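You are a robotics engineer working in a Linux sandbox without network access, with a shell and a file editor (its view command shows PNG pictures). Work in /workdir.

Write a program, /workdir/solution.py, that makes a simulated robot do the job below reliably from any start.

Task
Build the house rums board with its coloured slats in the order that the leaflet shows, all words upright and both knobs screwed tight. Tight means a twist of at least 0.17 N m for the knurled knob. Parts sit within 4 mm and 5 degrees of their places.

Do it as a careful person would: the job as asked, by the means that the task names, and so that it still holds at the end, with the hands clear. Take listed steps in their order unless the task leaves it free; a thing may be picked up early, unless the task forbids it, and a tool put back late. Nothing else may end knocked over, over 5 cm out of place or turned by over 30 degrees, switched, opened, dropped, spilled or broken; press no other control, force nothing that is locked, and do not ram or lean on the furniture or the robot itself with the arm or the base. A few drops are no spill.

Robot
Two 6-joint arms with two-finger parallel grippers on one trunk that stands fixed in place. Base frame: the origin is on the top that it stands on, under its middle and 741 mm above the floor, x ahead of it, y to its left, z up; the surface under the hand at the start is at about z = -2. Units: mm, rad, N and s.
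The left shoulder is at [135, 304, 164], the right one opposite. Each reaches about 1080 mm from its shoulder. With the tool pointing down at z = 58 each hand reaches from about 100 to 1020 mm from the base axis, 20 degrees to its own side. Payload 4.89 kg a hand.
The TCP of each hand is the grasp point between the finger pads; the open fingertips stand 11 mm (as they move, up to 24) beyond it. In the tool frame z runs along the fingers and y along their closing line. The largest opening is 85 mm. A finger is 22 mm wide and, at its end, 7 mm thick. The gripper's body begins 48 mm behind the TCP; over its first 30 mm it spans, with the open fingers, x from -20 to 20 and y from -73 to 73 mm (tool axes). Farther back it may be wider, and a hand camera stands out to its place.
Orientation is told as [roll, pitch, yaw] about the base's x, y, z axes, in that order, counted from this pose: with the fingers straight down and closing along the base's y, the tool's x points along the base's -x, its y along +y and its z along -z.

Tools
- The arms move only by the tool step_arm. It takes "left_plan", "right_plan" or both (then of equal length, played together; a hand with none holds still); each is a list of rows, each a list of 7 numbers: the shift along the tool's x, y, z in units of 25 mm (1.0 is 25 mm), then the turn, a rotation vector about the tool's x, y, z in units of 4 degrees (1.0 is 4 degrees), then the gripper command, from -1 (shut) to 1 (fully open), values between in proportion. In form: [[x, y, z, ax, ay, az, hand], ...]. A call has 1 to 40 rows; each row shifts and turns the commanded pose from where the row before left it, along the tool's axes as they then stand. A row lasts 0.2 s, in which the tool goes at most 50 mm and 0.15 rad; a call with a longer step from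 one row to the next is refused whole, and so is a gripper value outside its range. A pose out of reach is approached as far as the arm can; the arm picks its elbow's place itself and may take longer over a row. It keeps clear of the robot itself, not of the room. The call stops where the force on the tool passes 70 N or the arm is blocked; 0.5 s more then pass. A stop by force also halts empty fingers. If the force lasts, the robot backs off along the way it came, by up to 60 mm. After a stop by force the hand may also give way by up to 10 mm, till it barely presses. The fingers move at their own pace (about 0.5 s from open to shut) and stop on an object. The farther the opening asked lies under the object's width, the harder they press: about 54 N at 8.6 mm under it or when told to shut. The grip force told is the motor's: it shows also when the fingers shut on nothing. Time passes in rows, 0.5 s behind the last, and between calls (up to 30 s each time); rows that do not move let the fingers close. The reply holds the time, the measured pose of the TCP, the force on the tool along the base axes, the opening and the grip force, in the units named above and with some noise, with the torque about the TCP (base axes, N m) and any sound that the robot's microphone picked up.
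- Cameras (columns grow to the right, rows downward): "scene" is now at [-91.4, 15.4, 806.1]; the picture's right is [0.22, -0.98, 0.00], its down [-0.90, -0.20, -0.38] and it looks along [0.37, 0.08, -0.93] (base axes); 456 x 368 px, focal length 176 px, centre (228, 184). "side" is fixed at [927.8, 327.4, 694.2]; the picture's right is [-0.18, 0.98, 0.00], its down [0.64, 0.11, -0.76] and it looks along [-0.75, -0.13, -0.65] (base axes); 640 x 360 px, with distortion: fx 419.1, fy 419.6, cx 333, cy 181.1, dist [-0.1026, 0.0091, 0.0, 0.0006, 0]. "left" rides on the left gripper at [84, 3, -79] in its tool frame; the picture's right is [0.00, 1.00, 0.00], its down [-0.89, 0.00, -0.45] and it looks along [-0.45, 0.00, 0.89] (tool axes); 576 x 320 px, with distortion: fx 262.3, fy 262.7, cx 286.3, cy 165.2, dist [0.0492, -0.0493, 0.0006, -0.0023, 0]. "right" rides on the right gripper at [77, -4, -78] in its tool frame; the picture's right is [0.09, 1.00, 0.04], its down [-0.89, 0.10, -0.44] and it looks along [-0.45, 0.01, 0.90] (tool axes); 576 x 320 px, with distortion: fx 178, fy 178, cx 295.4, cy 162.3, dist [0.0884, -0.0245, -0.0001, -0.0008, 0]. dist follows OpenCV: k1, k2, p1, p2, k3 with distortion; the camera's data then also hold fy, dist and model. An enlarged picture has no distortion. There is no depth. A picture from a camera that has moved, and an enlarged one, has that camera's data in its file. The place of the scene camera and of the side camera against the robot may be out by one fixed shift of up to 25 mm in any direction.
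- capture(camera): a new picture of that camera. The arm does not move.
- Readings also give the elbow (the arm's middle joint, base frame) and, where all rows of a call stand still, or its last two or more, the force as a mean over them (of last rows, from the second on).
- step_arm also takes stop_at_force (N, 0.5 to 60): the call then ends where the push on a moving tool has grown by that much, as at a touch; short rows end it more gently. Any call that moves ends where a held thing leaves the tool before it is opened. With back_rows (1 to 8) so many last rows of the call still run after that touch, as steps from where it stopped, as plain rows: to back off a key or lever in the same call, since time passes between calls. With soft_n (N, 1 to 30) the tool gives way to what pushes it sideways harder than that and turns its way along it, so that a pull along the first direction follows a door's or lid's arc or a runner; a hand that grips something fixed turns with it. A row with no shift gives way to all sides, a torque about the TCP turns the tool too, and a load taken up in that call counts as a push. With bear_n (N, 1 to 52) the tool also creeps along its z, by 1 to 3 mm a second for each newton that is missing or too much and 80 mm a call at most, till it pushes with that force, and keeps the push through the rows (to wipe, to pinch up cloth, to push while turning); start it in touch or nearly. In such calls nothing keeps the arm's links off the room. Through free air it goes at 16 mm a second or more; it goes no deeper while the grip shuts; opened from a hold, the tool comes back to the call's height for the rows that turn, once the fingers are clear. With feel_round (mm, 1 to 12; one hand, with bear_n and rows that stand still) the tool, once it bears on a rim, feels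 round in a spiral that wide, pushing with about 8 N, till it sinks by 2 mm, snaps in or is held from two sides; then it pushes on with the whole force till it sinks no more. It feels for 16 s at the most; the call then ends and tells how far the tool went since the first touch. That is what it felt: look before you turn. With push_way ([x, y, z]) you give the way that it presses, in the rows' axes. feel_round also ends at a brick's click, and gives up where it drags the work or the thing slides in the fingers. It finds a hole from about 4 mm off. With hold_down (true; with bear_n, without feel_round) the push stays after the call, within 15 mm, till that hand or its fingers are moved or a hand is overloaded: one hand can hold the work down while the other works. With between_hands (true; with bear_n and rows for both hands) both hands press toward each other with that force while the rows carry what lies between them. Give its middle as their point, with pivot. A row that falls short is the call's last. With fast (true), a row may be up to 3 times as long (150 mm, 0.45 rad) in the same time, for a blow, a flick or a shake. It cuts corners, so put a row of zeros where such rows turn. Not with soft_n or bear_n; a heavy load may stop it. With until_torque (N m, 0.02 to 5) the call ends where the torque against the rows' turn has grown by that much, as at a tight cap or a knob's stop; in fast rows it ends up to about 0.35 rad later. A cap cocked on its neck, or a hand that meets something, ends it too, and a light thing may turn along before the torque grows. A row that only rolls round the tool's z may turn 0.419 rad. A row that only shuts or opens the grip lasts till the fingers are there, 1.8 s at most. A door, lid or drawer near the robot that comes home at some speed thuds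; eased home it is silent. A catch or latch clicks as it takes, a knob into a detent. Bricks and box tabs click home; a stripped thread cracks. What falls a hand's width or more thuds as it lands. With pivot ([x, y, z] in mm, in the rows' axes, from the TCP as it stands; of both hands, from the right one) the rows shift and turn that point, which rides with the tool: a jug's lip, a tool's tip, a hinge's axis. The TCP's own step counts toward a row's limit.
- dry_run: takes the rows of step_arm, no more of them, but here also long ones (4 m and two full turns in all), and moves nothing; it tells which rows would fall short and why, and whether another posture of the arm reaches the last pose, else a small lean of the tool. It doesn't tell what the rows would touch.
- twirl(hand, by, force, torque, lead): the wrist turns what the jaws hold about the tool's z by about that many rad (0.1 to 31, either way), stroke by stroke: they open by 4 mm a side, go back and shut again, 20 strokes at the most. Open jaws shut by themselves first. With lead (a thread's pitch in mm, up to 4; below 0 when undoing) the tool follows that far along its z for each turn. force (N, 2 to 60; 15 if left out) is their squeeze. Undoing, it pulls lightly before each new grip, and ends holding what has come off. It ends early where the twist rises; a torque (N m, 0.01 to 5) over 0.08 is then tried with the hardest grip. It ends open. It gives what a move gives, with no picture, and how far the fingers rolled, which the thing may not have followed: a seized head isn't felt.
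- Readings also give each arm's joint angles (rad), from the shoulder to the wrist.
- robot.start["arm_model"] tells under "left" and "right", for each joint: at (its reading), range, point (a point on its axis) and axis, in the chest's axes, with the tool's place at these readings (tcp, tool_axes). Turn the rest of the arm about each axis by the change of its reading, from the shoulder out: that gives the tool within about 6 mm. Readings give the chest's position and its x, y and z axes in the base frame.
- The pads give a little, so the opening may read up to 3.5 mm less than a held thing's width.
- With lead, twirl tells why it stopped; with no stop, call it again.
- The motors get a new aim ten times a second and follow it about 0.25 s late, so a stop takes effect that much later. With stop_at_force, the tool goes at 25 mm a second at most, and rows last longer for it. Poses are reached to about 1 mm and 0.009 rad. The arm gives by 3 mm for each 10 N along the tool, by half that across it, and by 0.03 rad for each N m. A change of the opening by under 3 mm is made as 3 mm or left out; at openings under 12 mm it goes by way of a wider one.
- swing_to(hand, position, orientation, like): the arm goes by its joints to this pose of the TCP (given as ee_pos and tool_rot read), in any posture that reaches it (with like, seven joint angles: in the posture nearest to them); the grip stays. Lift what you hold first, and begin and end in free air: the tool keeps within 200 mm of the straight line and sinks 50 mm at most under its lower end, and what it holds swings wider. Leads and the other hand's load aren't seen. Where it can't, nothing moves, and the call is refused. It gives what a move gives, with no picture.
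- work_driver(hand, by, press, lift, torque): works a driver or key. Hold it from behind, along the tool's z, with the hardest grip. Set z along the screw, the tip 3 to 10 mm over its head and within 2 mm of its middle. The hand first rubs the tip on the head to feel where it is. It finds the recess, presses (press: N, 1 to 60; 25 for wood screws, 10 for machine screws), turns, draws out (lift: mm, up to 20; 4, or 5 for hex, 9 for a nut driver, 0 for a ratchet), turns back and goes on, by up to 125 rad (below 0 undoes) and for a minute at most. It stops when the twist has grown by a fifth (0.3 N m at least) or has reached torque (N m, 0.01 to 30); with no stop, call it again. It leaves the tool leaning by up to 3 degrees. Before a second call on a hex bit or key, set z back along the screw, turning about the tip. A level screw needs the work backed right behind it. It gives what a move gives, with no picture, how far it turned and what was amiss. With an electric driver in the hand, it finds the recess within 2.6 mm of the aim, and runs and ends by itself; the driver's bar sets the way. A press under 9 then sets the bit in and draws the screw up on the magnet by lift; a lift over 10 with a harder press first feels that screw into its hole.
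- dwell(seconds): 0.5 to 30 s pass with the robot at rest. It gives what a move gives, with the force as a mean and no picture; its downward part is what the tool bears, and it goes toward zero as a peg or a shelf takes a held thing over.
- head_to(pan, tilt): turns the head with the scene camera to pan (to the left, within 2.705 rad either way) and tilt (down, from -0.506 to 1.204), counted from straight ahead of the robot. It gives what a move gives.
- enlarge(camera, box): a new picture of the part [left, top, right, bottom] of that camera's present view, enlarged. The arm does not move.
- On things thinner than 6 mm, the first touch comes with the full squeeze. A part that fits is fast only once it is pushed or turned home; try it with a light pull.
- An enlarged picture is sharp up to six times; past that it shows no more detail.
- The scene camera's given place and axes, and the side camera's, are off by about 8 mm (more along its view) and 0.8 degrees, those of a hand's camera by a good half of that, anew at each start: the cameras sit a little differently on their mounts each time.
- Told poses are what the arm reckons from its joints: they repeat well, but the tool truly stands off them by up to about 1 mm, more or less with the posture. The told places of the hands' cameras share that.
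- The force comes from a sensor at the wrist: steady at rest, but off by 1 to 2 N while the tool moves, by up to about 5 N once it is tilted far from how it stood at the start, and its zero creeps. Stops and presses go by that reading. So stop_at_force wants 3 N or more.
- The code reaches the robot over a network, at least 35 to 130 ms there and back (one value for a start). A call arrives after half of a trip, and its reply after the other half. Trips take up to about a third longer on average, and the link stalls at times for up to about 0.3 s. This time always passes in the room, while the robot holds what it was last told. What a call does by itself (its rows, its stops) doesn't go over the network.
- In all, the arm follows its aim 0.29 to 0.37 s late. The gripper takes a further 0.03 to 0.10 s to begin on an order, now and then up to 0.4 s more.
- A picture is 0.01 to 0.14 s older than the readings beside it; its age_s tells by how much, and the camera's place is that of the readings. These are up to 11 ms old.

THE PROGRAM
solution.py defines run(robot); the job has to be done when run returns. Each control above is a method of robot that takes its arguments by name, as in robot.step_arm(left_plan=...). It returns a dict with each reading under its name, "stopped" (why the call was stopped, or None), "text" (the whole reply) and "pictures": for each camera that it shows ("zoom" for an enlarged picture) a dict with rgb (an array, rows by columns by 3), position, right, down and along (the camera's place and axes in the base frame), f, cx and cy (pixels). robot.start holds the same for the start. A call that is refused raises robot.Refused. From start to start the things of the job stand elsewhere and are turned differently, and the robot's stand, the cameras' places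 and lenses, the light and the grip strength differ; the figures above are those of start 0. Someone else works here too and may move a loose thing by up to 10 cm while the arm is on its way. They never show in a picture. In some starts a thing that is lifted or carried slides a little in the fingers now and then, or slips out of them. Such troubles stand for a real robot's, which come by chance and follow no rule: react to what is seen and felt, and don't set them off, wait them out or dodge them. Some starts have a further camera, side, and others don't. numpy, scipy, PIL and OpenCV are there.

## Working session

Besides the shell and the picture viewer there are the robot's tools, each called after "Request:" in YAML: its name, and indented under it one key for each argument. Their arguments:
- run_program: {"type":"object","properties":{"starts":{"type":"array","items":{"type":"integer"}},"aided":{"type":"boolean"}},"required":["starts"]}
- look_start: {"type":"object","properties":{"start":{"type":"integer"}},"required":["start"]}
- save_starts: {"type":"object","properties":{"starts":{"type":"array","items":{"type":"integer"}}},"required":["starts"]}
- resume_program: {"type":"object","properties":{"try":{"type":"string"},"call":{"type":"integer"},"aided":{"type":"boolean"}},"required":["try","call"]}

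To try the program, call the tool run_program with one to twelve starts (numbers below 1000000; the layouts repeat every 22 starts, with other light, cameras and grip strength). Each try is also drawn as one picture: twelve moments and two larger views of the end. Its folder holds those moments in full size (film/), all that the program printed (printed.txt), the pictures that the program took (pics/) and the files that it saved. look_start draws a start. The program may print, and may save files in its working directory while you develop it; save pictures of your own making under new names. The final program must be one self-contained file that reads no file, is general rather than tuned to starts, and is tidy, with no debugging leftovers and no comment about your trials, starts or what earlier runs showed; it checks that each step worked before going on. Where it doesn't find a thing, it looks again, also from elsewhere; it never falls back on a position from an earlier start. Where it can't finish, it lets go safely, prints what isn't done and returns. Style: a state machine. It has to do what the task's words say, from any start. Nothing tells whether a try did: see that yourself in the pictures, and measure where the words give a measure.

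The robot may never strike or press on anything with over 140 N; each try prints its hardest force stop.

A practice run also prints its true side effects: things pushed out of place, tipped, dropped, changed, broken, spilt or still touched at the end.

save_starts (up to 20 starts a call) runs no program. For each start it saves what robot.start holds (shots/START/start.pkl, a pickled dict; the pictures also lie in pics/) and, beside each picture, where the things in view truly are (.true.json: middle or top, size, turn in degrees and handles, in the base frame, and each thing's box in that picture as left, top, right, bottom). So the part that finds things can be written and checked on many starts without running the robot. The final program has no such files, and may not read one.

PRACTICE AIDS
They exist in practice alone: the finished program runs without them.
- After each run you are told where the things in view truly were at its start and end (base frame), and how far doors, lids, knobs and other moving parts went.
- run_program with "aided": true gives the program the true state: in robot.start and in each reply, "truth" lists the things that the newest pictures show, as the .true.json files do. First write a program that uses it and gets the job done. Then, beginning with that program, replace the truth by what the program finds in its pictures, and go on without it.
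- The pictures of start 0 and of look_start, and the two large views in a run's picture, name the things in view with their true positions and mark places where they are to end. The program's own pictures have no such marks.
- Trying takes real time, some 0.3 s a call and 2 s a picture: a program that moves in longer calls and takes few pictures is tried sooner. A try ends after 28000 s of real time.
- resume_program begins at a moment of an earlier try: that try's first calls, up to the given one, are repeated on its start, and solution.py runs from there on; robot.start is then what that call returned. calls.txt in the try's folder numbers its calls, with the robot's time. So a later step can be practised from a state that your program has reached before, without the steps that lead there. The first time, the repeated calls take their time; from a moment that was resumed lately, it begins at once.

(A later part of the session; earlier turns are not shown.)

```bash
cd /workdir && cat dev/src/70_steps.py
```

```text
# ------------------------------------------------------------------------ the steps of the build

# tool: the TCP's pose in the part's axes. direct: whether the part can be put in with this grip.
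Grip = namedtuple("Grip", "tool width direct")

HALF_TURNS = (0, np.pi)
LEANS = np.radians((0, -15, 15, -30, 30, 45))
BETWEEN_POSTS = 82.0    # how far under the posts' shoulders the TCP can go


class Step:
    """One part's way to its seat."""
    anchors = ()            # the points of the part at which it may be gripped
    spins = HALF_TURNS      # the ways in which the part may be turned on its seat
    release = 0.0           # height over the seat at which the part is let go
    look_height = 6.0       # height over the entry from which the joint is seen well
    play = 2.5              # how far the part may be off and still go in
    pace = 3.0              # mm a row, with which it is brought to the board

    def __init__(self, bench, part, name, place, entry):
        self.bench, self.part, self.name = bench, part, name
        self.size = bench.size[0]
        self.place = self.size * np.array(place)
        self.entry = self.size * entry      # height over the seat at which the part meets the board
        self.grips = list(self.list_grips())
        self.failures = Counter()           # by arm, grip and target
        self.done = False

    @property
    def frame(self):
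        return self.bench.foot.pose

    @property
    def seats(self):
        return [upright(self.place, spin) for spin in self.spins]

    def seated(self, height=3.5):
        """Whether the part is in its place, or at most that far over it."""
        misses = [(self.frame @ seat).inverse() @ self.part.pose for seat in self.seats]
        return any(length(miss.p[:2]) < 4 and abs(miss.p[2]) < height and miss.angle_to(Pose()) < 0.08
                   for miss in misses)

    def list_grips(self):
        """Grips from all sides. The fingertips stay short of the faces that they point at: those may lie on something."""
        low, high = self.size * self.part.shape.low, self.size * self.part.shape.high
        for anchor, axes, lean in itertools.product(self.anchors, CUBE_TURNS, LEANS):
            width = abs(axes[:, 1]) @ (high - low)
            tool = Pose(self.size * np.array(anchor), axes @ turn(lean * Y)) @ Pose((12 - FINGERTIP) * Z)
            tips, way, margin = tool(rectangle(22, 0, FINGERTIP)), tool.R[:, 2], self.tip_margin(width)
            tool = tool.shifted(np.maximum(low + margin - tips.min(0), 0) * (way < -0.1)
                                + np.minimum(high - margin - tips.max(0), 0) * (way > 0.1))
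            if width + FINGER_ROOM < FULL_OPENING:
                yield Grip(tool, width, self.suits(tool))

    def tip_margin(self, width):
        return 2.5

    def suits(self, tool):
        return tool.R[2, 2] < -0.99

    def postures(self, grip):
        """How the part may be set on the table, on its way: upright, or on the long side that the fingers point at."""
        twin = Part("twin", self.part.shape, self.part.size)
        sides = [axes for axes in CUBE_TURNS if not axes[2] @ twin.shape.axis]
        twin.lay(min(sides, key=lambda axes: axes[2] @ grip.tool.R[:, 2]), 0)
        return [Pose(), twin.pose]

    def joint(self):
        """Points around what is to be seen as the part goes in."""
        return self.part.corners

    def fit_joint(self, views, also):
        self.bench.refine(self.bench.foot, views, (1, 1, 0, 0, 0, 0), (3, 2, 1), also=also)


class PostStep(Step):
    anchors = [(0, 0, POST_HEIGHT - 16), (0, 0, POST_HEIGHT / 2), (0, 0, POST_HEIGHT / 4)]
    play = 0.9

    def __init__(self, bench, part, name, side):
        super().__init__(bench, part, name, (side * SOCKET_PLACE, 0, SOCKET_FLOOR), FOOT_HEIGHT - SOCKET_FLOOR)
        self.spins = (np.pi if side > 0 else 0,)

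    def suits(self, tool):
        return tool.R[2, 2] < -0.95 and tool.p[2] > 0.8 * POST_HEIGHT

    def joint(self):
        return self.part.at(rectangle(40, 40, -5))


class SlatStep(Step):
    OFFSET = 19.5       # held this far off its middle, the slat lets gripper and camera in between the posts
    HEM = 11.5          # fingers on its faces stay this far from its lower edge, which stands in a slot
    anchors = [(x, 0, SLAT_HEIGHT / 2) for x in (-80, -65, -45, -OFFSET, OFFSET, 45, 65, 80)]

    def __init__(self, bench, part, name, row):
        height = FOOT_HEIGHT + row * SLAT_HEIGHT
        super().__init__(bench, part, name, (0, 0, height), SOCKET_FLOOR + POST_HEIGHT - height)
        self.release = max(0.0, self.entry - BETWEEN_POSTS - FINGERTIP - self.HEM)

    def list_grips(self):
        """By its thin edges it can only be taken squarely. A short grip passes over a slat that lies beside it."""
        grips = [grip for grip in super().list_grips() if grip.width < 15 or abs(grip.tool.R[1, 2]) > 0.99]
        return grips + [Grip(grip.tool.shifted(SLAT_THICKNESS * Z), grip.width, False) for grip in grips if grip.direct]

    def tip_margin(self, width):
        return self.HEM if width < 15 else 1.2

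    def suits(self, tool):
        return super().suits(tool) and abs(tool.p @ tool.R[:, 0] + self.size * self.OFFSET) < 1


class RailStep(Step):
    anchors = [(x, 0, RAIL_HEIGHT / 2) for x in (0, -60, 60, -84, 84)]

    def __init__(self, bench, part, name):
        super().__init__(bench, part, name, (0, 0, SOCKET_FLOOR + POST_HEIGHT), STUD_TOP - POST_HEIGHT)

    def suits(self, tool):
        return tool.R[2, 2] < -0.95 and abs(tool.p[0]) < 10


class KnobStep(Step):
    anchors = [(0, 0, KNOB_HEIGHT / 2)]
    spins = np.radians(range(0, 360, 30))
    look_height = 28.0
    play = 1.8
    pace = 1.2

    def __init__(self, bench, part, name, post):
        self.post = post
        thread = STUD_TOP - POST_HEIGHT - RAIL_HEIGHT
        super().__init__(bench, part, name, -thread * Z, thread)

    @property
    def frame(self):
        return Pose(self.post.at(np.array([STUD_PLACE, 0, STUD_TOP])))

    def seated(self, height=3.5):
        miss = self.part.pose.p - self.frame(self.place)
        return length(miss[:2]) < 6 and abs(miss[2]) < height

    def list_grips(self):
        return (grip._replace(tool=upright(0 * Z, spin) @ grip.tool)
                for grip in super().list_grips() for spin in self.spins[:3])

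    def postures(self, grip):
        """A knob that is upside down is turned over by way of its side."""
        sides = (turn(angle * grip.tool.R[:, 1]) for angle in (-np.pi / 2, np.pi / 2))
        return [Pose(), *(Pose(self.size * KNOB_WIDTH / 2 * Z, axes) for axes in sides)]

    def joint(self):
        return np.vstack([self.part.corners, self.frame(rectangle(30, 30, -10))])

    def fit_joint(self, views, also):
        """The rail can hold a post aslant in its socket."""
        super().fit_joint(views[1:], also)
        self.bench.refine(self.post, views, (0, 0, 0, 0.015, 0.015, 0), (5, 3, 1.5, 1), self.post.pose)
```

```bash
cd /workdir && sed -n 1,300p dev/src/80_job.py
```

```text
# ------------------------------------------------------------------------------------- the job

TIGHT = 0.27            # N m; well over the 0.17 that is asked, since the reading is noisy
PATIENCE = 8            # setbacks in a row
HEAD_DRIFT = (3, 3, 3, 0.002, 0.002, 0)     # how far the head's camera may be off,
HEAD_TO_HAND = (1.5, 1.5, 0, 0, 0, 0)       # and further against a hand
NUDGES = [(0, 0), (0, 0), (1, 0), (-1, 0), (0, 1), (0, -1), (1, 1), (-1, -1), (1, -1), (-1, 1), (2, 0), (-2, 0)]
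WORK_AREA = np.array([(-60, -330, 0), (-60, 330, 0), (150, 600, 0), (150, -500, 0), (650, 600, 0), (550, -400, 230.0)])
LOOKOUTS = np.array([(130, 0, 0), (-40, 180, 0), (-40, -180, 0), (330, 0, 0), (530, 0, 0),
                     (330, 350, 0), (330, -350, 0), (550, 350, 0), (550, -350, 0.0)])


class Job:
    """The state machine. Each state is a method that returns the next one, or raises a Setback."""

    def __init__(self, robot):
        self.robot = robot
        self.arms = [Arm(robot, "right"), Arm(robot, "left")]
        self.arms[1].partner, self.arms[0].partner = self.arms
        self.head = Camera(robot, "scene")
        self.bench = Bench()
        self.calibrated = []        # cameras
        self.steps = []
        self.wanted = []            # the slats' shades in the leaflet, from the lowest up
        self.detour = None          # a later step whose part has to be set aside first
        self.plan = None
        self.sightings = []         # the hand's pictures of the part that it is about to take
        self.tries = 0              # at putting in the part that is held
        self.gauged = False         # whether a touch has told how deep a post hangs
        self.setbacks = 0

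    def run(self):
        state = self.find_foot
        while state:
            try:
                state = state()
            except (Setback, self.robot.Refused) as setback:
                print(f"Setback: {setback}")
                self.setbacks += 1
                state = self.recover if self.setbacks <= PATIENCE else self.finish

    @property
    def step(self):
        return self.detour or next((step for step in self.steps if not step.done), None)

    def miss(self, part):
        if part.holder not in self.arms:
            self.bench.uproot(part)
            self.bench.lose(part)
        raise Setback(f"the {part.name} is not where it should be")

    def park_arms(self):
        for arm in sorted(self.arms, key=lambda arm: bool(arm.load)):
            arm.park()

    def look_at(self, target, distance, yaws, leans=(0,)):
        """Brings a hand's camera to where it sees the target past the fingers. Returns the camera, or None."""
        offset = Pose((0.29 * distance - 80, 0, 79 - 0.96 * distance))
        rooms = [Room(arm, self.bench.obstacles()) for arm in self.arms if not arm.load]
        for lean in leans:
            poses = [fingers_down(target, yaw, lean) @ offset for yaw in yaws]
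            options = [(room.strain(pose) + 2 * room.arm.parked, room, pose) for room in rooms for pose in poses]
            for cost, room, pose in sorted(options, key=first):
                if np.isfinite(cost) and room.reaches(pose):
                    room.arm.opening = FULL_OPENING
                    room.arm.travel(pose)
                    return room.arm.camera
        return None

    def head_view(self, parts):
        view = self.head.close_up(np.vstack([part.corners for part in parts]))
        view.covers = [solid for arm in self.arms if not arm.parked for solid in arm.solids()]
        return view

    # States: calibrating the cameras on the foot.

    def find_foot(self):
        bench = self.bench
        self.park_arms()
        self.robot.head_to(pan=0.0, tilt=1.15)
        view = self.head.mosaic(WORK_AREA)
        bench.forget()
        bench.find_leaflet(self.head)
        bench.find_size(view)
        if not bench.find(bench.foot, view):
            raise Setback("the foot is not to be seen")
        bench.find(bench.post_block, view)
        return self.calibrate_hand

    def calibrate_hand(self):
        """Views of the foot from all sides tell the camera's place but for its height; the fingers tell that."""
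        bench, foot = self.bench, self.bench.foot
        arm = self.arms[len(self.calibrated)]
        arm.camera.error[:] = 0
        arm.opening = FULL_OPENING
        middle = level(foot.pose.p) + bench.table * Z
        azimuth = arm.polar(fingers_down(middle))[0]
        sweep = [fingers_down(middle + 160 * Z, azimuth + twist) for twist in np.linspace(-2.4, 2.4, 17)]
        low = 170 if all(np.isfinite(Room(arm, bench.obstacles()).strain(pose)) for pose in sweep) else 230
        views, places, fingers = [], [], []
        for twist, height in ((-2.36, 300), (-2.36, low), (-0.79, low), (0.79, low), (2.36, low), (2.36, low + 130)):
            arm.travel(fingers_down(middle + height * Z, azimuth + twist), 0 if views else SKYLINE)
            view = arm.camera.close_up(foot.corners, 25 if views else 50)
            if bench.find_depth(view, (0,) if len(views) > 1 else range(-36, 37, 12)) < 0.6:
                raise Setback("the foot is not where it was")
            lift = (bench.table - foot.pose.p[2]) * Z
            view.shift(lift)
            foot.pose = foot.pose.shifted(lift)
            views.append(view)
            places.append(foot.pose.p)
            if height == low:
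                fingers.append(arm.camera.finger_view())
        foot.pose = Pose(np.mean(places[1:5], 0), foot.pose.R)
        for view, place in zip(views[1:5], places[1:5]):
            view.shift((foot.pose.p - place) / 4)
        bench.refine(foot, views, reaches=(12, 8, 4, 2, 1.5), also=[
            numbers_freedom(bench.size, [0.04]), numbers_freedom(arm.camera.error, (6, 6, 6, 0.01, 0.01, 0.01))])
        if min(bench.support([foot], view) for view in views) < 0.6:
            raise Setback("the views of the foot don't agree")
        lift = finger_depth(fingers) / (len(self.calibrated) + 1)
        self.calibrated.append(arm.camera)
        for camera in self.calibrated:
            camera.error[:3] -= camera.mount.R.T @ (lift * Z)
        bench.table += lift
        foot.pose = foot.pose.shifted(lift * Z)
        arm.park()
        return self.calibrate_hand if len(self.calibrated) < 2 else self.calibrate_head

    def calibrate_head(self):
        bench, foot = self.bench, self.bench.foot
        view, true = self.head.close_up(foot.corners, 60), foot.pose
        bench.forget()
        bench.search(foot, view, true.p, NEARBY)
        shift, foot.pose = true.p - foot.pose.p, true
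        if length(shift) > 70:
            self.calibrated.pop()
            raise Setback("head and hand see the foot in different places")
        view.shift(shift)
        fit([foot], [view], [numbers_freedom(self.head.error, (10, 10, 20, 0.008, 0.008, 0.01))], reaches=(10, 6, 3))
        bench.track(foot, view)
        self.calibrated.append(self.head)
        return self.survey

    # States: finding out how things stand.

    def survey(self):
        bench = self.bench
        self.park_arms()
        view = self.head.mosaic(WORK_AREA)
        if bench.leaflet in bench.missing or bench.support([bench.leaflet], view) < LEAST_SUPPORT:
            bench.find_leaflet(self.head)
        for part in bench.known([bench.leaflet]):
            if not part.holder and bench.in_sight(part, view) and bench.refine(part, [view]) < 0.65:
                bench.lose(part)
        self.find_missing(view)
        bench.note_tints(view)
        return self.locate

    def find_missing(self, view, *region):
        for part in sorted(self.bench.parts[1:], key=self.bench.strays.__contains__):
            if part in self.bench.missing:
                self.bench.find(part, view, *region)

    @property
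    def lacking(self):
        """The missing things without which the work can't go on."""
        bench, step = self.bench, self.step
        return bench.missing & {bench.foot, *((step.part, step.part.holder) if step else (bench.slat_block, bench.post_block))}

    def locate(self):
        if self.lacking:
            return self.look_around
        if not self.step:
            return self.inspect if self.steps else self.read
        return self.examine if self.step.part in self.bench.strays and not self.step.part.holder else self.choose

    def look_around(self):
        """Looks with the hands' cameras for what the head doesn't see."""
        foot, spread = self.bench.foot, np.radians((0, -40, 40, -80, 80))
        beside = [(foot.at(-side * 70 * Y), 340, foot.pose.yaw + side * np.pi / 2 + spread) for side in (-1, 1)]
        around = [(spot, 420, np.radians(range(0, 360, 60)) + self.setbacks) for spot in LOOKOUTS]
        for spot, distance, yaws in around if foot in self.bench.missing else beside + around:
            camera = self.look_at(spot, distance, yaws)
            if camera:
                self.find_missing(camera.capture(), spot, NEARBY)
            if not self.lacking:
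                return self.locate
        for part in self.lacking:
            part.decoys.clear()
        raise Setback(f"not to be found: {', '.join(part.name for part in self.lacking)}")

    def examine(self):
        """Finds out from two sides how a part lies that has fallen or been set down."""
        part, views = self.step.part, []
        for side in (-90, 90, 0, 180):
            yaws = bearing(part.pose.R @ part.shape.axis) + np.radians(side + np.array([0, -30, 30]))
            camera = len(views) < 2 and self.look_at(part.middle, 280, yaws, (-0.4, 0))
            if camera:
                views.append(camera.close_up(part.corners, 25))
        if self.bench.identify(part, [*views, self.head_view([part])]):
            return self.choose
        if len(part.decoys) > PATIENCE:
            self.miss(part)
        self.bench.lose(part)
        return self.survey

    def read(self):
        """Takes the slats' order from the leaflet and lists the steps."""
        bench = self.bench
        page = bench.find_leaflet(self.head)
        view = self.head.close_up(bench.slat_block.corners, 25)
        if not page or bench.refine(bench.slat_block, [view]) < LEAST_SUPPORT:
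            raise Setback("the leaflet or the slats are not to be seen")
        offered = bench.slat_shades(view)
        self.wanted = bench.drawn_shades(page, SLATS_IN_STEPS)
        order = pair_colours(self.wanted, offered)
        if order != pair_colours(bench.drawn_shades(page, SLATS_IN_RESULT), offered):
            raise Setback("the leaflet's pictures don't agree")
        self.steps = [PostStep(bench, post, f"post {index + 1}", 2 * index - 1) for index, post in enumerate(bench.posts)]
        self.steps += [SlatStep(bench, bench.slats[index], f"slat {row + 1}", row) for row, index in enumerate(order)]
        self.steps += [RailStep(bench, bench.rail, "rail")]
        self.steps += [KnobStep(bench, knob, f"knob {index + 1}", bench.posts[index]) for index, knob in enumerate(bench.knobs)]
        self.setbacks = 0
        return self.locate

    # States: fetching a part.

    def choose(self):
        """A part that no arm can put in from where it is goes by way of the other hand, or of a free place."""
        step, part = self.step, self.step.part
        held = part.holder in self.arms
        if not held and step.seated() and part.shape is not KNOB:
            return self.check
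        for finger_room, target in itertools.product((FINGER_ROOM, 9), [TABLE] if self.detour else TARGETS):
            self.plan = Planner(step, finger_room).best([part.holder] if held else self.arms, target)
            if self.plan:
                return self.carry if held else self.approach
        return self.make_room

    def make_room(self):
        """Has the waiting part set aside that stands nearest to the one that can't be taken."""
        part = self.step.part
        gaps = [(min(hull.distance(part.flesh).min() for hull in step.part.hulls), step)
                for step in self.steps if not step.done and step.part in self.bench.known([part])]
        gap, step = min(gaps, key=first, default=(np.inf, None))
        self.detour = step if gap < 35 and not self.detour else None
        if not self.detour:
            raise Setback(f"no arm can take the {part.name} to its place")
        return self.locate

    def sight(self, arm, part):
        """Fits a part that waits to be taken to the hand's pictures of it. Returns how far its grip has moved."""
        bench, before = self.bench, part.pose @ self.plan.grip.tool
        untouched, held = part not in bench.strays, part.holder is arm.partner
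        thing = untouched and part.holder or part
        if (untouched or held and not self.sightings) and not bench.track(thing, arm.camera.capture()):
            if untouched:
                bench.lose(thing)
            raise Setback(f"the {thing.name} is not where it was")
        self.sightings.insert(0, arm.camera.close_up(part.corners, 15))
        start, tries = part.pose, []
        for spin in HALF_TURNS if part.shape is POST and untouched else (0,):
            part.pose = start @ upright(0 * Z, spin)
            tries.append((bench.refine(part, self.sightings, (2, 2, 2 * held, 0, 0, 0.02), (3, 2, 1)), part.pose))
        support, part.pose = max(tries, key=first)
        after = part.pose @ self.plan.grip.tool
        moved = length(after.p - before.p) + (part.shape is not KNOB) * 50 * after.angle_to(before)
        if support < 0.45 and moved < 15:
            self.miss(part)
        return moved

    def approach(self):
        arm, grip, part = self.plan.arm, self.plan.grip, self.step.part
        arm.opening, self.sightings = self.plan.opening, []
        arm.travel(part.pose @ grip.tool @ HOVER)
        return self.grasp if self.sight(arm, part) < 15 else self.choose

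    def grasp(self):
        arm, grip, step, part = self.plan.arm, self.plan.grip, self.step, self.step.part
        if arm.feel(part.pose @ grip.tool @ Pose(-40 * Z), part.pose @ grip.tool):
            raise Setback(f"the fingers met something on the way to the {part.name}")
        if self.sight(arm, part) > 6:
            raise Setback(f"the {part.name} has moved")
        if part.shape is KNOB and step.seated(step.entry):
            self.tries = 0
            return self.screw
        if abs(arm.grip(0) - grip.width) > 3.5:
            raise Setback(f"the fingers missed the {part.name}")
        self.bench.uproot(part)
        # The pads centre and square the part between them; along them it stays as it stood.
        miss = arm.pose.inverse() @ part.pose @ grip.tool
        arm.load, arm.hold, part.holder = part, grip, arm
        part.local = Pose(miss.p * (1, 0, 1), turn(turn_vector(miss.R) * Y)) @ grip.tool.inverse()
        if arm.partner.load is part:
            arm.partner.let_go()
            arm.partner.move(arm.partner.aim @ HOVER, step=15)
            arm.partner.park()
        else:
            arm.rise(LIFT)
        return self.carry
```

```bash
cd /workdir && sed -n 300,570p dev/src/80_job.py
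```

```text
        return self.carry

    # States: taking it on.

    @property
    def seat(self):
        return self.step.frame @ self.plan.seat

    @property
    def height(self):
        """Of the part over its seat."""
        return self.step.part.pose.p[2] - self.seat.p[2]

    def tool_for(self, height):
        """The tool's pose that holds the part at a height over its seat."""
        return self.seat.shifted(height * Z) @ self.step.part.local.inverse()

    def shift_to(self, height):
        """The same by a mere shift, which the arm makes more exactly."""
        return self.plan.arm.aim.shifted(self.seat.p + height * Z - self.step.part.pose.p)

    def fit_in_hand(self, views):
        """Finds how the part sits in the fingers, in which it may have slid down or tipped. The head's view is last."""
        arm, part = self.plan.arm, self.step.part
        x, _, z = 0.1 * Z - arm.pose.R[2]
        start, pads = part.pose, arm.pose @ Pose(12 * Z, turn(np.arctan2(x, z) * Y))
        guesses = [start.shifted(slide * pads.R[:, 2]) for slide in ((0,) if self.gauged else range(-4, 17, 4))]
        spread = np.array([0, 0.3, 2 * (not self.gauged), 0, 0, 0])
        if part.shape is not KNOB:
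            spread[3:] = 0.005, 0.02, 0.004
            lever = -(part.middle - pads.p) @ pads.R[:, 0]
            tips = np.copysign(0.05, lever) * np.arange(-2, 14 if abs(lever) > 30 else 3)
            guesses += [start.turned(tip * pads.R[:, 1], pads.p) for tip in tips if tip]
        tries, head = [], copy(views[-1])
        for part.pose in guesses:
            head.error = views[-1].error.copy()
            self.bench.refine(part, [*views[:-1], head], spread, (3, 2, 1), pads, [numbers_freedom(head.error, HEAD_TO_HAND)])
            support = np.mean([self.bench.support([part], view) for view in (*views[:-1], head)])
            tries.append((support - 0.003 * length(part.pose.p - start.p) - 0.1 * start.angle_to(part.pose), part.pose))
        part.pose = max(tries, key=first)[1]

    def carry(self):
        self.tries, self.gauged = 0, False
        self.step.part.haunts.append(self.seat)
        return {BOARD: self.offer, OTHER_HAND: self.hand_over, TABLE: self.set_down}[self.plan.target]

    def hold_over_seat(self, height):
        arm = self.plan.arm
        arm.travel(self.tool_for(height))
        self.fit_in_hand([arm.camera.capture(), self.head_view([arm.load])])
        arm.move(self.tool_for(height))

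    def hand_over(self):
        """Holds the part out, upright, for the other hand to take."""
        giver = self.plan.arm
        self.hold_over_seat(0)
        plan = Planner(self.step).best([giver.partner], BOARD, giver.balls(giver.pose, giver.width))
        if not plan:
            raise Setback(f"the other hand doesn't reach the {giver.load.name}")
        self.plan = plan
        return self.approach

    def lower(self, arm):
        """Brings what the arm holds down onto the table, or onto what is in the way."""
        arm.feel(arm.aim.shifted((self.bench.table - 12 - arm.load.corners[:, 2].min()) * Z), force=4, step=3)

    def set_down(self):
        arm, step = self.plan.arm, self.step
        self.hold_over_seat(70)
        self.lower(arm)
        if self.height > 12:
            raise Setback(f"the {step.part.name} does not stand on the table")
        arm.let_go()
        step.part.give_to(None)
        step.part.pose, self.detour = self.seat, None
        step.failures.clear()
        arm.move(arm.aim @ HOVER, step=15)
        self.setbacks += 1
        return self.locate if self.setbacks <= PATIENCE else self.finish

    # States: putting it in.

    def offer(self):
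        """Takes the part to beside the board, and looks at both from there."""
        bench, arm, step = self.bench, self.plan.arm, self.step
        clear = bench.table + step.size * (SOCKET_FLOOR + STUD_TOP) + 30 - self.seat.p[2]
        room = Room(arm, bench.obstacles([step.part]))
        sides = [self.tool_for(clear) @ Pose(side * 55 * Y) for side in (-1, 1)]
        sides.sort(key=lambda pose: length(level(pose.p) - WORK_MIDDLE))
        arm.travel(next((pose for pose in sides if room.reaches(pose, load=arm.load_points)), self.tool_for(clear)))
        before, view = self.seat, arm.camera.capture()
        if not bench.track(bench.foot, view):
            raise Setback("the foot is not where it was")
        if length(self.seat.p - before.p) > 15:
            return self.choose
        views = [view, self.head_view([step.part, *bench.with_riders(bench.foot)])]
        bench.refine(bench.foot, views, also=[numbers_freedom(self.head.error, HEAD_DRIFT)])
        self.fit_in_hand(views)
        arm.move(self.tool_for(clear))
        return self.gauge if step.part.shape is KNOB else self.align

    def confirm_board(self):
        """Returns a picture from the hand and one from the head, if the board still stands where it stood."""
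        bench = self.bench
        views = [self.plan.arm.camera.capture(), self.head_view([self.step.part, *bench.with_riders(bench.foot)])]
        if max(bench.support(bench.landmarks(bench.foot), view) for view in views) < 0.4:
            raise Setback("the foot is not where it was")
        return views

    def gauge(self):
        """A knob sinks only a little onto its stud. A touch on the rail gives the height to compare that with."""
        arm, knob = self.plan.arm, self.step.part
        inward = 0.45 * level(self.bench.foot.pose.p - self.seat.p)
        arm.move(self.shift_to(self.height).shifted(inward))
        if arm.feel(self.shift_to(6).shifted(inward)):
            arm.rise(6)
        self.fit_in_hand([arm.camera.close_up(knob.corners, 15), self.head_view([knob])])
        if not arm.feel(self.shift_to(-8).shifted(inward), force=4, step=self.step.pace):
            raise Setback("the knob does not touch the rail")
        ray = knob.middle - arm.pose(arm.camera.mount.p)        # along this, the camera can't tell the knob's place
        knob.pose = knob.pose.shifted(-np.clip(self.height, -3, 3) * ray / ray[2])
        arm.rise(self.step.entry + self.step.look_height, step=15)
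        return self.align

    def align(self):
        arm, step = self.plan.arm, self.step
        if arm.feel(self.shift_to(step.entry + step.look_height)):
            arm.rise(step.look_height)
        views = [arm.camera.close_up(step.joint()), *self.confirm_board()]
        step.fit_joint(views, [numbers_freedom(self.head.error, HEAD_DRIFT)])
        self.fit_in_hand(views)
        if self.tool_for(0).angle_to(arm.pose) > 0.015:
            arm.feel(self.tool_for(step.entry + step.look_height))
        return self.insert

    def insert(self):
        """One try. Where the part lands on the rim, the next try looks again and aims a little aside."""
        arm, step = self.plan.arm, self.step
        nudge = step.play * turn(arm.aim.yaw * Z) @ (*NUDGES[self.tries], 0)
        if not arm.feel(self.shift_to(step.entry + 3).shifted(nudge)):
            arm.feel(self.shift_to(step.entry - 8).shifted(nudge), force=4, step=step.pace)
        if self.height < step.entry - 1.8:
            if step.part.shape is KNOB:
                self.tries = 0
                return self.screw
            arm.feel(arm.aim.shifted(((step.release or -5) - self.height) * Z), force=8)
            if self.height < min(step.entry - 20, step.release + 25):
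                return self.release
        self.gauged = step.part.shape is POST and self.height > step.entry - 1.8
        if self.gauged:
            step.part.pose = step.part.pose.shifted(min(0, step.entry - self.height) * Z)
        arm.rise(max(4, step.entry + 4 - self.height))
        self.tries += 1
        if self.tries == len(NUDGES):
            step.failures[self.plan[:3]] += 2       # it needs a fresh grip
            raise Setback(f"the {step.part.name} does not go in")
        return self.align

    def screw(self):
        """Runs the knob down its thread."""
        arm, knob = self.plan.arm, self.step.part
        slide = knob.pose(self.plan.grip.tool.p)[2] - arm.pose.p[2] if arm.load else 0
        arm.load = None
        knob.give_to(self.bench.foot)
        self.tries += 1
        if self.tries > 7:
            raise Setback("the knob does not get tight")
        stopped = arm.twirl(by=20, lead=1.0, torque=0.15)
        if arm.width < self.plan.grip.width - 5:
            self.miss(knob)
        if abs(slide) > 2:
            arm.rise(slide)
        return self.tighten if stopped else self.screw

    def tighten(self):
        """Turns on bit by bit till the twist is there, leaning on the board so that it doesn't turn along."""
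        arm = self.plan.arm
        arm.travel(fingers_down(arm.aim.p, arm.polar(arm.aim)[0] + 1.8), 0)
        if abs(arm.grip(0) - self.plan.grip.width) > 3.5:
            self.miss(self.step.part)
        twists = [0, arm.bear(7)]
        while np.mean(twists[-2:]) < TIGHT and len(twists) < 30:
            twists.append(arm.bear(0, 0.04 if twists[-1] > TIGHT else 0.12))
        arm.bear(-7)
        return self.release if np.mean(twists[-2:]) >= TIGHT else self.screw

    def release(self):
        arm, step = self.plan.arm, self.step
        if arm.load:
            self.confirm_board()
        arm.let_go()
        step.part.give_to(self.bench.foot)
        step.part.pose = self.seat
        arm.rise(max(40, step.entry + 10), step=15)
        return self.check

    # States: checking, and ending.

    def board_views(self):
        """The board aslant from the front or the back, and from the head."""
        bench, foot = self.bench, self.bench.foot
        board = [*bench.with_riders(foot), *([self.step.part] if self.step else [])]
        yaws = foot.pose.yaw + np.radians((90, -90))
        camera = self.look_at(foot.at(110 * Z), 340, yaws, (-0.45, 0))
        views = [camera.close_up(np.vstack([part.corners for part in board]))] if camera else []
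        views.append(self.head_view(board))
        if not bench.track(foot, views[0]):
            raise Setback("the foot is not where it was")
        bench.refine(foot, views, also=[numbers_freedom(self.head.error, HEAD_DRIFT)])
        return views

    def sits_well(self, step, views):
        part, board = step.part, Pose(step.part.middle, self.bench.foot.pose.R)
        self.bench.refine(part, views, (step.play, 0.6 * step.play, 3, 0.004, 0.01, 0.01), (5, 3, 2), board)
        return step.seated() and max(self.bench.support([part], view) for view in views) > part.shape.sure

    def check(self):
        step = self.step
        step.part.give_to(self.bench.foot)
        if not self.sits_well(step, self.board_views()):
            self.miss(step.part)
        step.done, self.setbacks = True, 0
        return self.locate if self.step else self.inspect

    def inspect(self):
        """Compares the finished board with the leaflet."""
        views = self.board_views()
        rows = [step for step in self.steps if step.part.shape is SLAT]
        order = pair_colours(self.wanted, [views[0].shade_of(step.part.flesh) for step in rows])
        for step in self.steps:
            step.done = rows[order[rows.index(step)]] is step if step in rows else self.sits_well(step, views)
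        return self.finish

    def recover(self):
        """Frees the hands, and starts again with a look at how things stand now."""
        if self.plan and self.step:
            self.step.failures[self.plan[:3]] += 1
        self.plan = None
        for arm in sorted(self.arms, key=lambda arm: bool(arm.load)):
            if arm.load and abs(arm.grip(0) - arm.hold.width) > 5:
                self.bench.lose(arm.load)
                self.step.failures.clear()
                arm.load = None
            if not arm.load and arm.opening == 0:
                arm.let_go()
            if not arm.parked:
                arm.follow([arm.aim.shifted(40 * Z) if arm.load else arm.aim @ HOVER], step=6)
        return self.survey if self.head in self.calibrated else self.find_foot

    def finish(self):
        """Puts down what is still held, clears the hands away, and tells what isn't done."""
        for arm in sorted(self.arms, key=lambda arm: bool(arm.load)):
            with suppress(Setback, self.robot.Refused):
                if arm.load:
                    self.step.failures.clear()
                    self.plan = Planner(self.step).best([arm], TABLE)
                    spot = self.bench.free_places(arm.load)[0].p
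                    arm.travel(self.tool_for(70) if self.plan else fingers_down(spot + SKYLINE * Z))
                    self.lower(arm)
                arm.let_go()
                arm.park()
        undone = [step.name for step in self.steps if not step.done] if self.steps else ["all of the board"]
        print(f"Not done: {', '.join(undone)}." if undone else "The board is built.")


def run(robot):
    Job(robot).run()
```

```bash
cd /workdir && cat dev/src/60_arm.py; cat dev/lg.sh; cat dev/endstate.py; cat dev/h_debug.py
```

```text
# ---------------------------------------------------------------------------------------- arms

UPPER_ARM, FOREARM, WRIST, SIDE_OFFSET, TOOL_LENGTH = 425.0, 392.0, 100.0, 134.0, 242.0
STRETCH = UPPER_ARM + FOREARM - 12
WRIST_RANGES = (2.3, 1.2, 2.95)
FINGERTIP = 24.0        # how far the shut fingers stand beyond the TCP
FULL_OPENING = 85.0
FINGER_ROOM = 19.0      # by how much the fingers open wider than the part
SKYLINE = 285.0         # nothing on the table is higher


class Setback(Exception):
    """A step did not work as planned."""


def hand_balls(pose, opening, load=()):
    """Balls that fill the gripper, and the points of its load, which are given in the tool's axes."""
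    back = 11 * (opening / FULL_OPENING) ** 2
    finger = [(6, 4, 19, 5), (5, 7, -4, 10), (7, 21, -30, 11), (11, 7, -26, 11)]
    balls = [(edge * x, side * (opening / 2 + y), z - back, r) for x, y, z, r in finger for edge in (-1, 1) for side in (-1, 1)]
    balls += [(0, side * (opening / 4 + 38), -50, 15) for side in (-1, 1)]
    balls += [(0, y, -68, 21) for y in (-48, -20, 20, 48)]
    balls += [(0, 0, z, 41) for z in (-135, -170, -205, -242)]
    balls += [(-44, y, z, 16) for y in (-6, 6) for z in (-99, -120)]
    balls += [(80, 0, -104, 22), (52, 0, -118, 12)]
    balls = np.vstack([balls, np.pad(np.reshape(load, (-1, 3)), ((0, 0), (0, 1)))])
    return np.column_stack([pose(balls[:, :3]), balls[:, 3]])


class Arm:
    """One arm. Its polar coordinates are the wrist's azimuth, radius and height, and its three angles."""

    def __init__(self, robot, side):
        self.robot, self.side = robot, side
        self.sign = 1 if side == "right" else -1
        self.reply = robot.start
        self.base = np.add(robot.start["arm_model"][side]["point"][0], robot.start["chest position"])
        self.aim = self.pose
        self.opening = FULL_OPENING
        self.load = self.hold = None        # the part in the fingers, and the grip on it
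        self.rest = self.from_polar([1.9 * self.sign, 190, 738, 0, 0, 0])
        self.parked = False
        self.partner = None
        self.camera = Camera(robot, side, self)

    def reading(self, name):
        return np.array(self.reply[f"{self.side}_{name}"], float)

    @property
    def pose(self):
        return Pose(self.reading("ee_pos"), Rotation.from_euler("xyz", self.reading("tool_rot")).as_matrix() @ DOWN)

    @property
    def width(self):
        return float(self.reading("width"))

    # The arm's shape.

    def polar(self, pose):
        x, y, height = pose(-TOOL_LENGTH * Z) - self.base
        radius = np.sqrt(max(x * x + y * y - SIDE_OFFSET ** 2, 1.0))
        azimuth = wrap(np.arctan2(y, x) - self.sign * np.arctan2(SIDE_OFFSET, radius))
        angles = Rotation.from_matrix(turn(-azimuth * Z) @ pose.R @ DOWN).as_euler("YXZ")
        return np.array([azimuth, radius, height, *angles])

    def from_polar(self, polar):
        azimuth, radius, height, *angles = polar
        wrist = Pose((radius, self.sign * SIDE_OFFSET, height), Rotation.from_euler("YXZ", angles).as_matrix() @ DOWN)
        return upright(self.base, azimuth) @ wrist @ Pose(TOOL_LENGTH * Z)

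    @staticmethod
    def forearm_end(polar):
        return np.array([polar[1], 0, polar[2]]) - WRIST * turn(polar[3] * Y) @ X

    def spans(self, pose):
        polar = self.polar(pose)
        return polar[1] > 130 and length(self.forearm_end(polar)) < STRETCH and all(abs(polar[3:]) < WRIST_RANGES)

    def link_balls(self, pose):
        """Balls that fill the arm's five links, from its column to the wrist."""
        polar = self.polar(pose)
        end = self.forearm_end(polar)
        bend = (UPPER_ARM ** 2 + length(end) ** 2 - FOREARM ** 2) / (2 * UPPER_ARM * length(end))
        elbow = UPPER_ARM * turn(-np.arccos(np.clip(bend, -1, 1)) * Y) @ unit(end)
        side = self.sign * SIDE_OFFSET * Y
        wrist = side + (polar[1], 0, polar[2])
        starts = [-150 * Z, side, elbow, end - 0.1 * side, wrist + 1.15 * (end + side - wrist)]
        centres = np.linspace(starts, [0 * Z, elbow + side, end, end + side, wrist], 9, axis=1)
        return np.dstack([upright(self.base, polar[0])(centres), np.outer((62, 62, 45, 43, 43), np.ones(9))])

    def own_gaps(self, pose, balls):
        """How far the balls are from the arm's column, upper arm and forearm."""
        return spacing(balls, np.vstack(self.link_balls(pose)[:3]))

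    def balls(self, pose, opening):
        return np.vstack([hand_balls(pose, opening), *self.link_balls(pose)])

    def hand_solids(self):
        """Blocks around what the hand's own camera sees of the gripper."""
        half = self.width / 2
        tip = FINGERTIP - 11 * (self.width / FULL_OPENING) ** 2
        solids = [Box(self.pose, (-22, -45, -110), (22, 45, -48))]
        for side in (-1, 1):
            solids += [Box(self.pose, (-13, side * (half - 1.5), tip - 45), (13, side * (half + 16), tip)),
                       Box(self.pose, (-20, side * (half - 1.5), -90), (20, side * (half + 42), tip - 36)),
                       Box(self.pose, (-21, side * half / 2, -90), (21, side * 76, tip - 52))]
        return solids

    def solids(self):
        """Blocks around the whole arm."""
        pose = self.pose
        return self.hand_solids() + [Box(Pose(centre, pose.R), [-radius] * 3, [radius] * 3)
                                     for *centre, radius in self.balls(pose, self.width) if radius > 15]

    @property
    def load_points(self):
        return self.load.local(self.load.skin) if self.load else ()

    # Ways through the air.

    def route(self, start, goal, load=(), floor=SKYLINE, wide=False):
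        """Poses that lead up till hand and load are above the floor, round to over the goal, and down to it."""
        def deficit(pose):
            balls = hand_balls(pose, 0, load)
            return max(0, floor - (balls[:, 2] - balls[:, 3]).min())

        def is_upright(polar):
            return polar[1] < 200 and polar[2] > 720

        def way_up(pose):
            """The wide way leads out from under the shoulder, and away from the upper arm. A stretched arm draws in."""
            polar, rise = self.polar(pose), deficit(pose)
            x, _, z = self.forearm_end(polar)
            early = late = 0
            if wide and rise:
                early = max(0, 135 - ((pose(load) - self.base) @ heading(polar[0])).min())
                late = max(early, 380 - polar[1])
            straight = np.clip(np.sqrt(max(STRETCH ** 2 - x * x, 0)) - z, 0, rise)
            late = min(late, np.sqrt(max(STRETCH ** 2 - (z + rise) ** 2, 0)) - x)
            return [polar + (0, *shift, 0, 0, 0) for shift in ((0, 0), (early, 0), (early, straight), (late, rise))]

        out, back = way_up(start), way_up(goal)
        spot = [np.array([other[0], *end[1:5], (end[5] + other[5]) / 2])    # upright, the arm turns on the spot
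                for end, other in ((out[-1], back[-1]), (back[-1], out[-1])) if is_upright(end)]
        poses = []
        for leg, (a, b) in enumerate(itertools.pairwise([*out, *spot, *back[::-1]])):
            azimuth, radius, height, *angles = abs(b - a)
            way = length([azimuth * (max(a[1], b[1]) + 50), radius, height])
            count = int(np.ceil(max(way / 42, abs((b - a)[[0, 5]].sum()) / 0.135, azimuth / 0.12,
                                    length(angles[:2]) / 0.1, angles[2] / 0.2)))
            stretch = [self.from_polar(polar) for polar in np.linspace(a, b, count + 1)[1:]]
            aloft = 3 <= leg <= 3 + len(spot)
            poses += [pose.shifted(deficit(pose) * Z) for pose in stretch] if aloft else stretch
        if len(load) and not wide and any(self.own_gaps(pose, hand_balls(pose, 0, load)).min() < 28 for pose in poses):
            return self.route(start, goal, load, floor, wide=True)
        return [*poses[:-1], goal]

    def _rows(self, poses):
        rows, last = [], self.aim
        for pose in poses:
            step = last.inverse() @ pose
            row = [*step.p / 25, *np.degrees(turn_vector(step.R)) / 4, 2 * self.opening / FULL_OPENING - 1]
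            rows.append([float(value) for value in row])
            last = pose
        return rows

    def can_follow(self, route, *further):
        poses = [*route[::-1 - len(route) // 36][::-1], *further]
        return "short" not in self.robot.dry_run(**{f"{self.side}_plan": self._rows(poses)})["text"]

    # Moves.

    def _step(self, poses, **options):
        self.parked = False
        self.reply = self.robot.step_arm(**{f"{self.side}_plan": self._rows(poses)}, **options)
        return self.reply["stopped"]

    def follow(self, corners, step=45.0, angle=0.14, **options):
        """Moves through the poses, by that much a row at most. Returns why it stopped early, or None."""
        poses = [self.aim]
        for corner in corners:
            start = poses[-1]
            count = int(max(length(corner.p - start.p) / step, start.angle_to(corner) / angle) + 0.99)
            poses += [start.toward(corner, (index + 1) / count) for index in range(count)]
        for batch in (poses[index:index + 40] for index in range(1, len(poses), 40)):
            goal, stopped = batch[-1], self._step(batch, **options)
            drift = length(goal.p - self.aim.p) / 150       # rows are relative, so their errors add up
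            if stopped or length(self.pose.p - goal.p) > 5 + drift or self.pose.angle_to(goal) > 0.05:
                steady = self.aim.angle_to(goal) < 0.02 and self.aim.angle_to(self.pose) < 0.02
                self.aim = Pose(self.pose.p, self.aim.R if steady else self.pose.R)
                return stopped or "out of reach"
            self.aim = goal.toward(self.pose, 0.3).shifted(min(drift / 5, 0.6) * (self.pose.p - goal.p))
        return None

    def move(self, *corners, **options):
        stopped = self.follow(corners, **options)
        if stopped:
            raise Setback(f"the {self.side} arm: {stopped}")

    def travel(self, goal, floor=SKYLINE):
        self.move(*self.route(self.aim, goal, self.load_points, floor))

    def feel(self, *corners, force=5, step=5.0):
        """Moves slowly through the poses. Returns whether it touched something on the way."""
        stopped = self.follow(corners, step, stop_at_force=force)
        if stopped and "force" not in stopped:
            raise Setback(f"the {self.side} arm: {stopped}")
        return bool(stopped)

    def rise(self, height, step=6.0):
        self.move(self.aim.shifted(height * Z), step=step)

    def let_go(self):
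        self.grip(min(self.width + FINGER_ROOM, FULL_OPENING))
        self.load = None

    def grip(self, opening):
        self.opening = opening
        self._step([self.aim])
        return self.width

    def twirl(self, **options):
        self.reply = self.robot.twirl(hand=self.side, **options)
        self.aim, self.opening = self.pose, self.width
        return self.reply["stopped"]

    def bear(self, depth, angle=0.0):
        """Leans along the tool on what it holds fast, and turns it clockwise. Returns the torque at rest."""
        goal = self.aim @ Pose(depth * Z, turn(angle * Z))
        stopped = self._step([self.aim.toward(goal, 0.5), goal, goal])
        self.aim = self.pose if stopped else goal
        if stopped:
            raise Setback(f"the {self.side} arm: {stopped}")
        return self.reading("moment")[2]

    def park(self):
        if not self.parked:
            self.travel(self.rest)
            self.parked = True


#!/bin/bash
# lg.sh run from to
sed -n "/$2/,/${3:-NEVER}/p" /workdir/runs/$1/log.txt | sed "s/step_arm //; s/{'stop_at_force': \([0-9.]*\)}/F\1/; s/stopped in row \([0-9]*\) .*force on the tool changed.*/TOUCH/; s/tilt est 0.0 true 0//; s/, /,/g; s/  */ /g; s/\[ /[/g; s/ \]/]/g" | cut -c1-${W:-190}
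from lib import *
import os
for r in sys.argv[1:]:
  for f in sorted(glob.glob(f'/workdir/runs/{r}*/shots.pkl')):
    S=pickle.load(open(f,'rb')); T=None
    for d in S[::-1]:
        if sum('knob' in t['name'] for t in d['truth'])==2 and any('foot' in t['name'] for t in d['truth']): T=d['truth']; break
    if not T: continue
    F=[t for t in T if 'foot' in t['name']][0]; P=[t for t in T if 'grooved' in t['name']]
    if len(P)<2: continue
    v=np.subtract(P[1]['centre'],P[0]['centre']); k=F['size'][0]/244.8
    fr=upright([*F['centre'][:2],F['foot_top_z'][0]],np.arctan2(v[1],v[0])).inverse()
    print(f.split('/')[-2],'k %.3f'%k,*['%s%s'%(t['name'][:2],(fr(t['centre'])/k).round(1)) for t in T if any(n in t['name'] for n in('groov','rail','knob'))])


# ===== debug harness =====
import pickle, time, traceback
np.set_printoptions(precision=1, suppress=True, linewidth=220)
class Spy:
    def __init__(s, r): s.r = r; s.start = r.start; s.Refused = r.Refused; s.T = []; s.n = 0; s.t = 0; s.log = open('log.txt', 'w')
    def __getattr__(s, name):
        f = getattr(s.r, name)
        def call(**k):
            s.n += 1; r = f(**k); s.t = r.get('time', s.t)
            if name in ('capture', 'enlarge'): s.T = r.get('truth') or []
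            side = k.get('hand') or ('left' if 'left_plan' in k else 'right')
            if name in ('step_arm', 'twirl', 'dwell', 'swing_to') or name == 'dry_run' and 'short' in r['text']:
                extra = [l[:170] for l in r['text'].split('\n') if not l.startswith(('left_', 'right_', 'time', 'chest', 'head', 'left joints', 'right joints'))][:3]
                L('   #%d %s %s' % (s.n, name, side[0]), {a: b for a, b in k.items() if 'plan' not in a and a != 'hand'} or '', *([r[side + '_' + x] for x in ('ee_pos', 'tool_rot', 'force', 'moment', 'width')] if side + '_width' in r else []), *extra)
            return r
        return call
def L(*a): print(*a, file=SPY.log, flush=True)
NAMES = dict(post='grooved', slat=' slat', knob='knob', rail='rail', foot='foot')
def miss(part):
    ts = [t for t in SPY.T if NAMES.get(part.name, part.name) in t['name']]
    if not ts: return ''
    t = min(ts, key=lambda t: length(part.middle - t['centre']))
    return 'ERR %s yaw %.1f tilt est %.1f true %s %s' % (part.pose.R.T @ (part.middle - t['centre']), np.degrees(wrap(2 * (part.pose.yaw - np.radians(t['yaw']))) / 2), np.degrees(np.arccos(np.clip(part.pose.R[2, 2], -1, 1))), t['tilt'], t['name'][:4])
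SHOTS = []
def shot(self, data, _f=Camera._picture):
    p = _f(self, data)
    if JOB.__dict__.get('bench'):
        B = JOB.bench
        SHOTS.append(dict(n=SPY.n, cam=self.name, state=STATE[0], png=cv2.imencode('.png', p.rgb)[1], position=p.told.p, right=p.told.R[:, 0], down=p.told.R[:, 1], along=p.told.R[:, 2], f=p.focal[0], fy=p.focal[1], cx=p.centre[0], cy=p.centre[1], dist=p.distortion,
            covers=[(b.inward.p, b.inward.R, b.half) for b in p.covers], error=self.error.copy(), truth=SPY.T, size=B.size[0], table=B.table, tools=[(a.pose.p, a.pose.R, a.width) for a in JOB.arms],
            parts=[(q.pose.p, q.pose.R, q.size[0], q in B.missing, getattr(q.holder, 'name', None) or getattr(q.holder, 'side', None)) for q in B.parts]))
    return p
Camera._picture = shot
DEPTH = [0]
def wrap_fit(name):
    f = getattr(Bench, name)
    def g(self, part, *a, **k):
        before = part.pose; DEPTH[0] += 1
        try: r = f(self, part, *a, **k)
        finally: DEPTH[0] -= 1
        if not DEPTH[0]:
            d = before.inverse() @ part.pose
            L('  ', name, part.name, '%.2f' % r, 'moved', d.p, np.degrees(turn_vector(d.R)), miss(part))
        return r
    setattr(Bench, name, g)
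for _n in ('refine', 'search', 'find', 'identify'): wrap_fit(_n)
def fih(self, views, _f=Job.fit_in_hand):
    part = self.step.part; before = part.pose; DEPTH[0] += 1
    try: _f(self, views)
    finally: DEPTH[0] -= 1
    d = before.inverse() @ part.pose
    L('   inhand', part.name, ['%.2f' % self.bench.support([part], v) for v in views], 'moved', d.p, np.degrees(turn_vector(d.R)), miss(part))
Job.fit_in_hand = fih
def cb(self, _f=Job.confirm_board):
    v = _f(self); L('   confirm', ['%.2f' % self.bench.support(self.bench.landmarks(self.bench.foot), x) for x in v]); return v
Job.confirm_board = cb
def best(self, arms, target, giver=None, _f=Planner.best):
    t0 = time.process_time(); p = _f(self, arms, target, giver)
    L('   plan', target, 'cpu %.1f' % (time.process_time() - t0), *([p.arm.side, 'at', p.grip.tool.p, 'x', p.grip.tool.R[:, 0], 'z', p.grip.tool.R[:, 2], 'seat', (self.step.frame @ p.seat).p, 'polar', p.arm.polar(self.delivery(p)[0])] if p else [None]))
    if p and target != BOARD: print(self.step.name, target, end='; ')
    return p
Planner.best = best
def lose(self, part, _f=Bench.lose):
    if isinstance(part.holder, Arm):
        SPY.capture(camera='scene'); ts = [t for t in SPY.T if NAMES.get(part.name, part.name) in t['name']]
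        msg = 'DROP', part.name, 'from', part.middle.round(), [(t['centre'], t['yaw'], t['tilt']) for t in ts if t['tilt'] > 3 or len(ts) < 3]; L(*msg); print(*msg)
    _f(self, part)
Bench.lose = lose
STATE = ['']
def wrap_state(name):
    f = getattr(Job, name)
    def g(self):
        STATE[0] = name + (' ' + self.step.name if self.step else ''); L('==', STATE[0], 'call', SPY.n, 't %.0f' % SPY.t)
        try: return f(self)
        except Exception as e:
            L('!!', repr(e)); print(SPY.n, STATE[0], end=' '); raise
    setattr(Job, name, g)
for _n in STATES if 'STATES' in dir() else 'find_foot calibrate_hand calibrate_head set_down survey read choose locate look_around approach grasp carry gauge align insert screw tighten release check inspect finish recover hand_over examine make_room offer'.split():
    if hasattr(Job, _n): wrap_state(_n)
def run(robot):
    global SPY, JOB
    SPY = Spy(robot); t0 = time.time(); JOB = Job.__new__(Job)
    try:
        JOB.__init__(SPY); JOB.run()
    except Setback: pass
    except Exception: print(traceback.format_exc()[-900:]); L(traceback.format_exc())
    finally:
        print('calls', SPY.n, 't %.0f real %.0f cpu %.0f' % (SPY.t, time.time() - t0, time.process_time()))
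        pickle.dump(SHOTS, open('shots.pkl', 'wb'))
```

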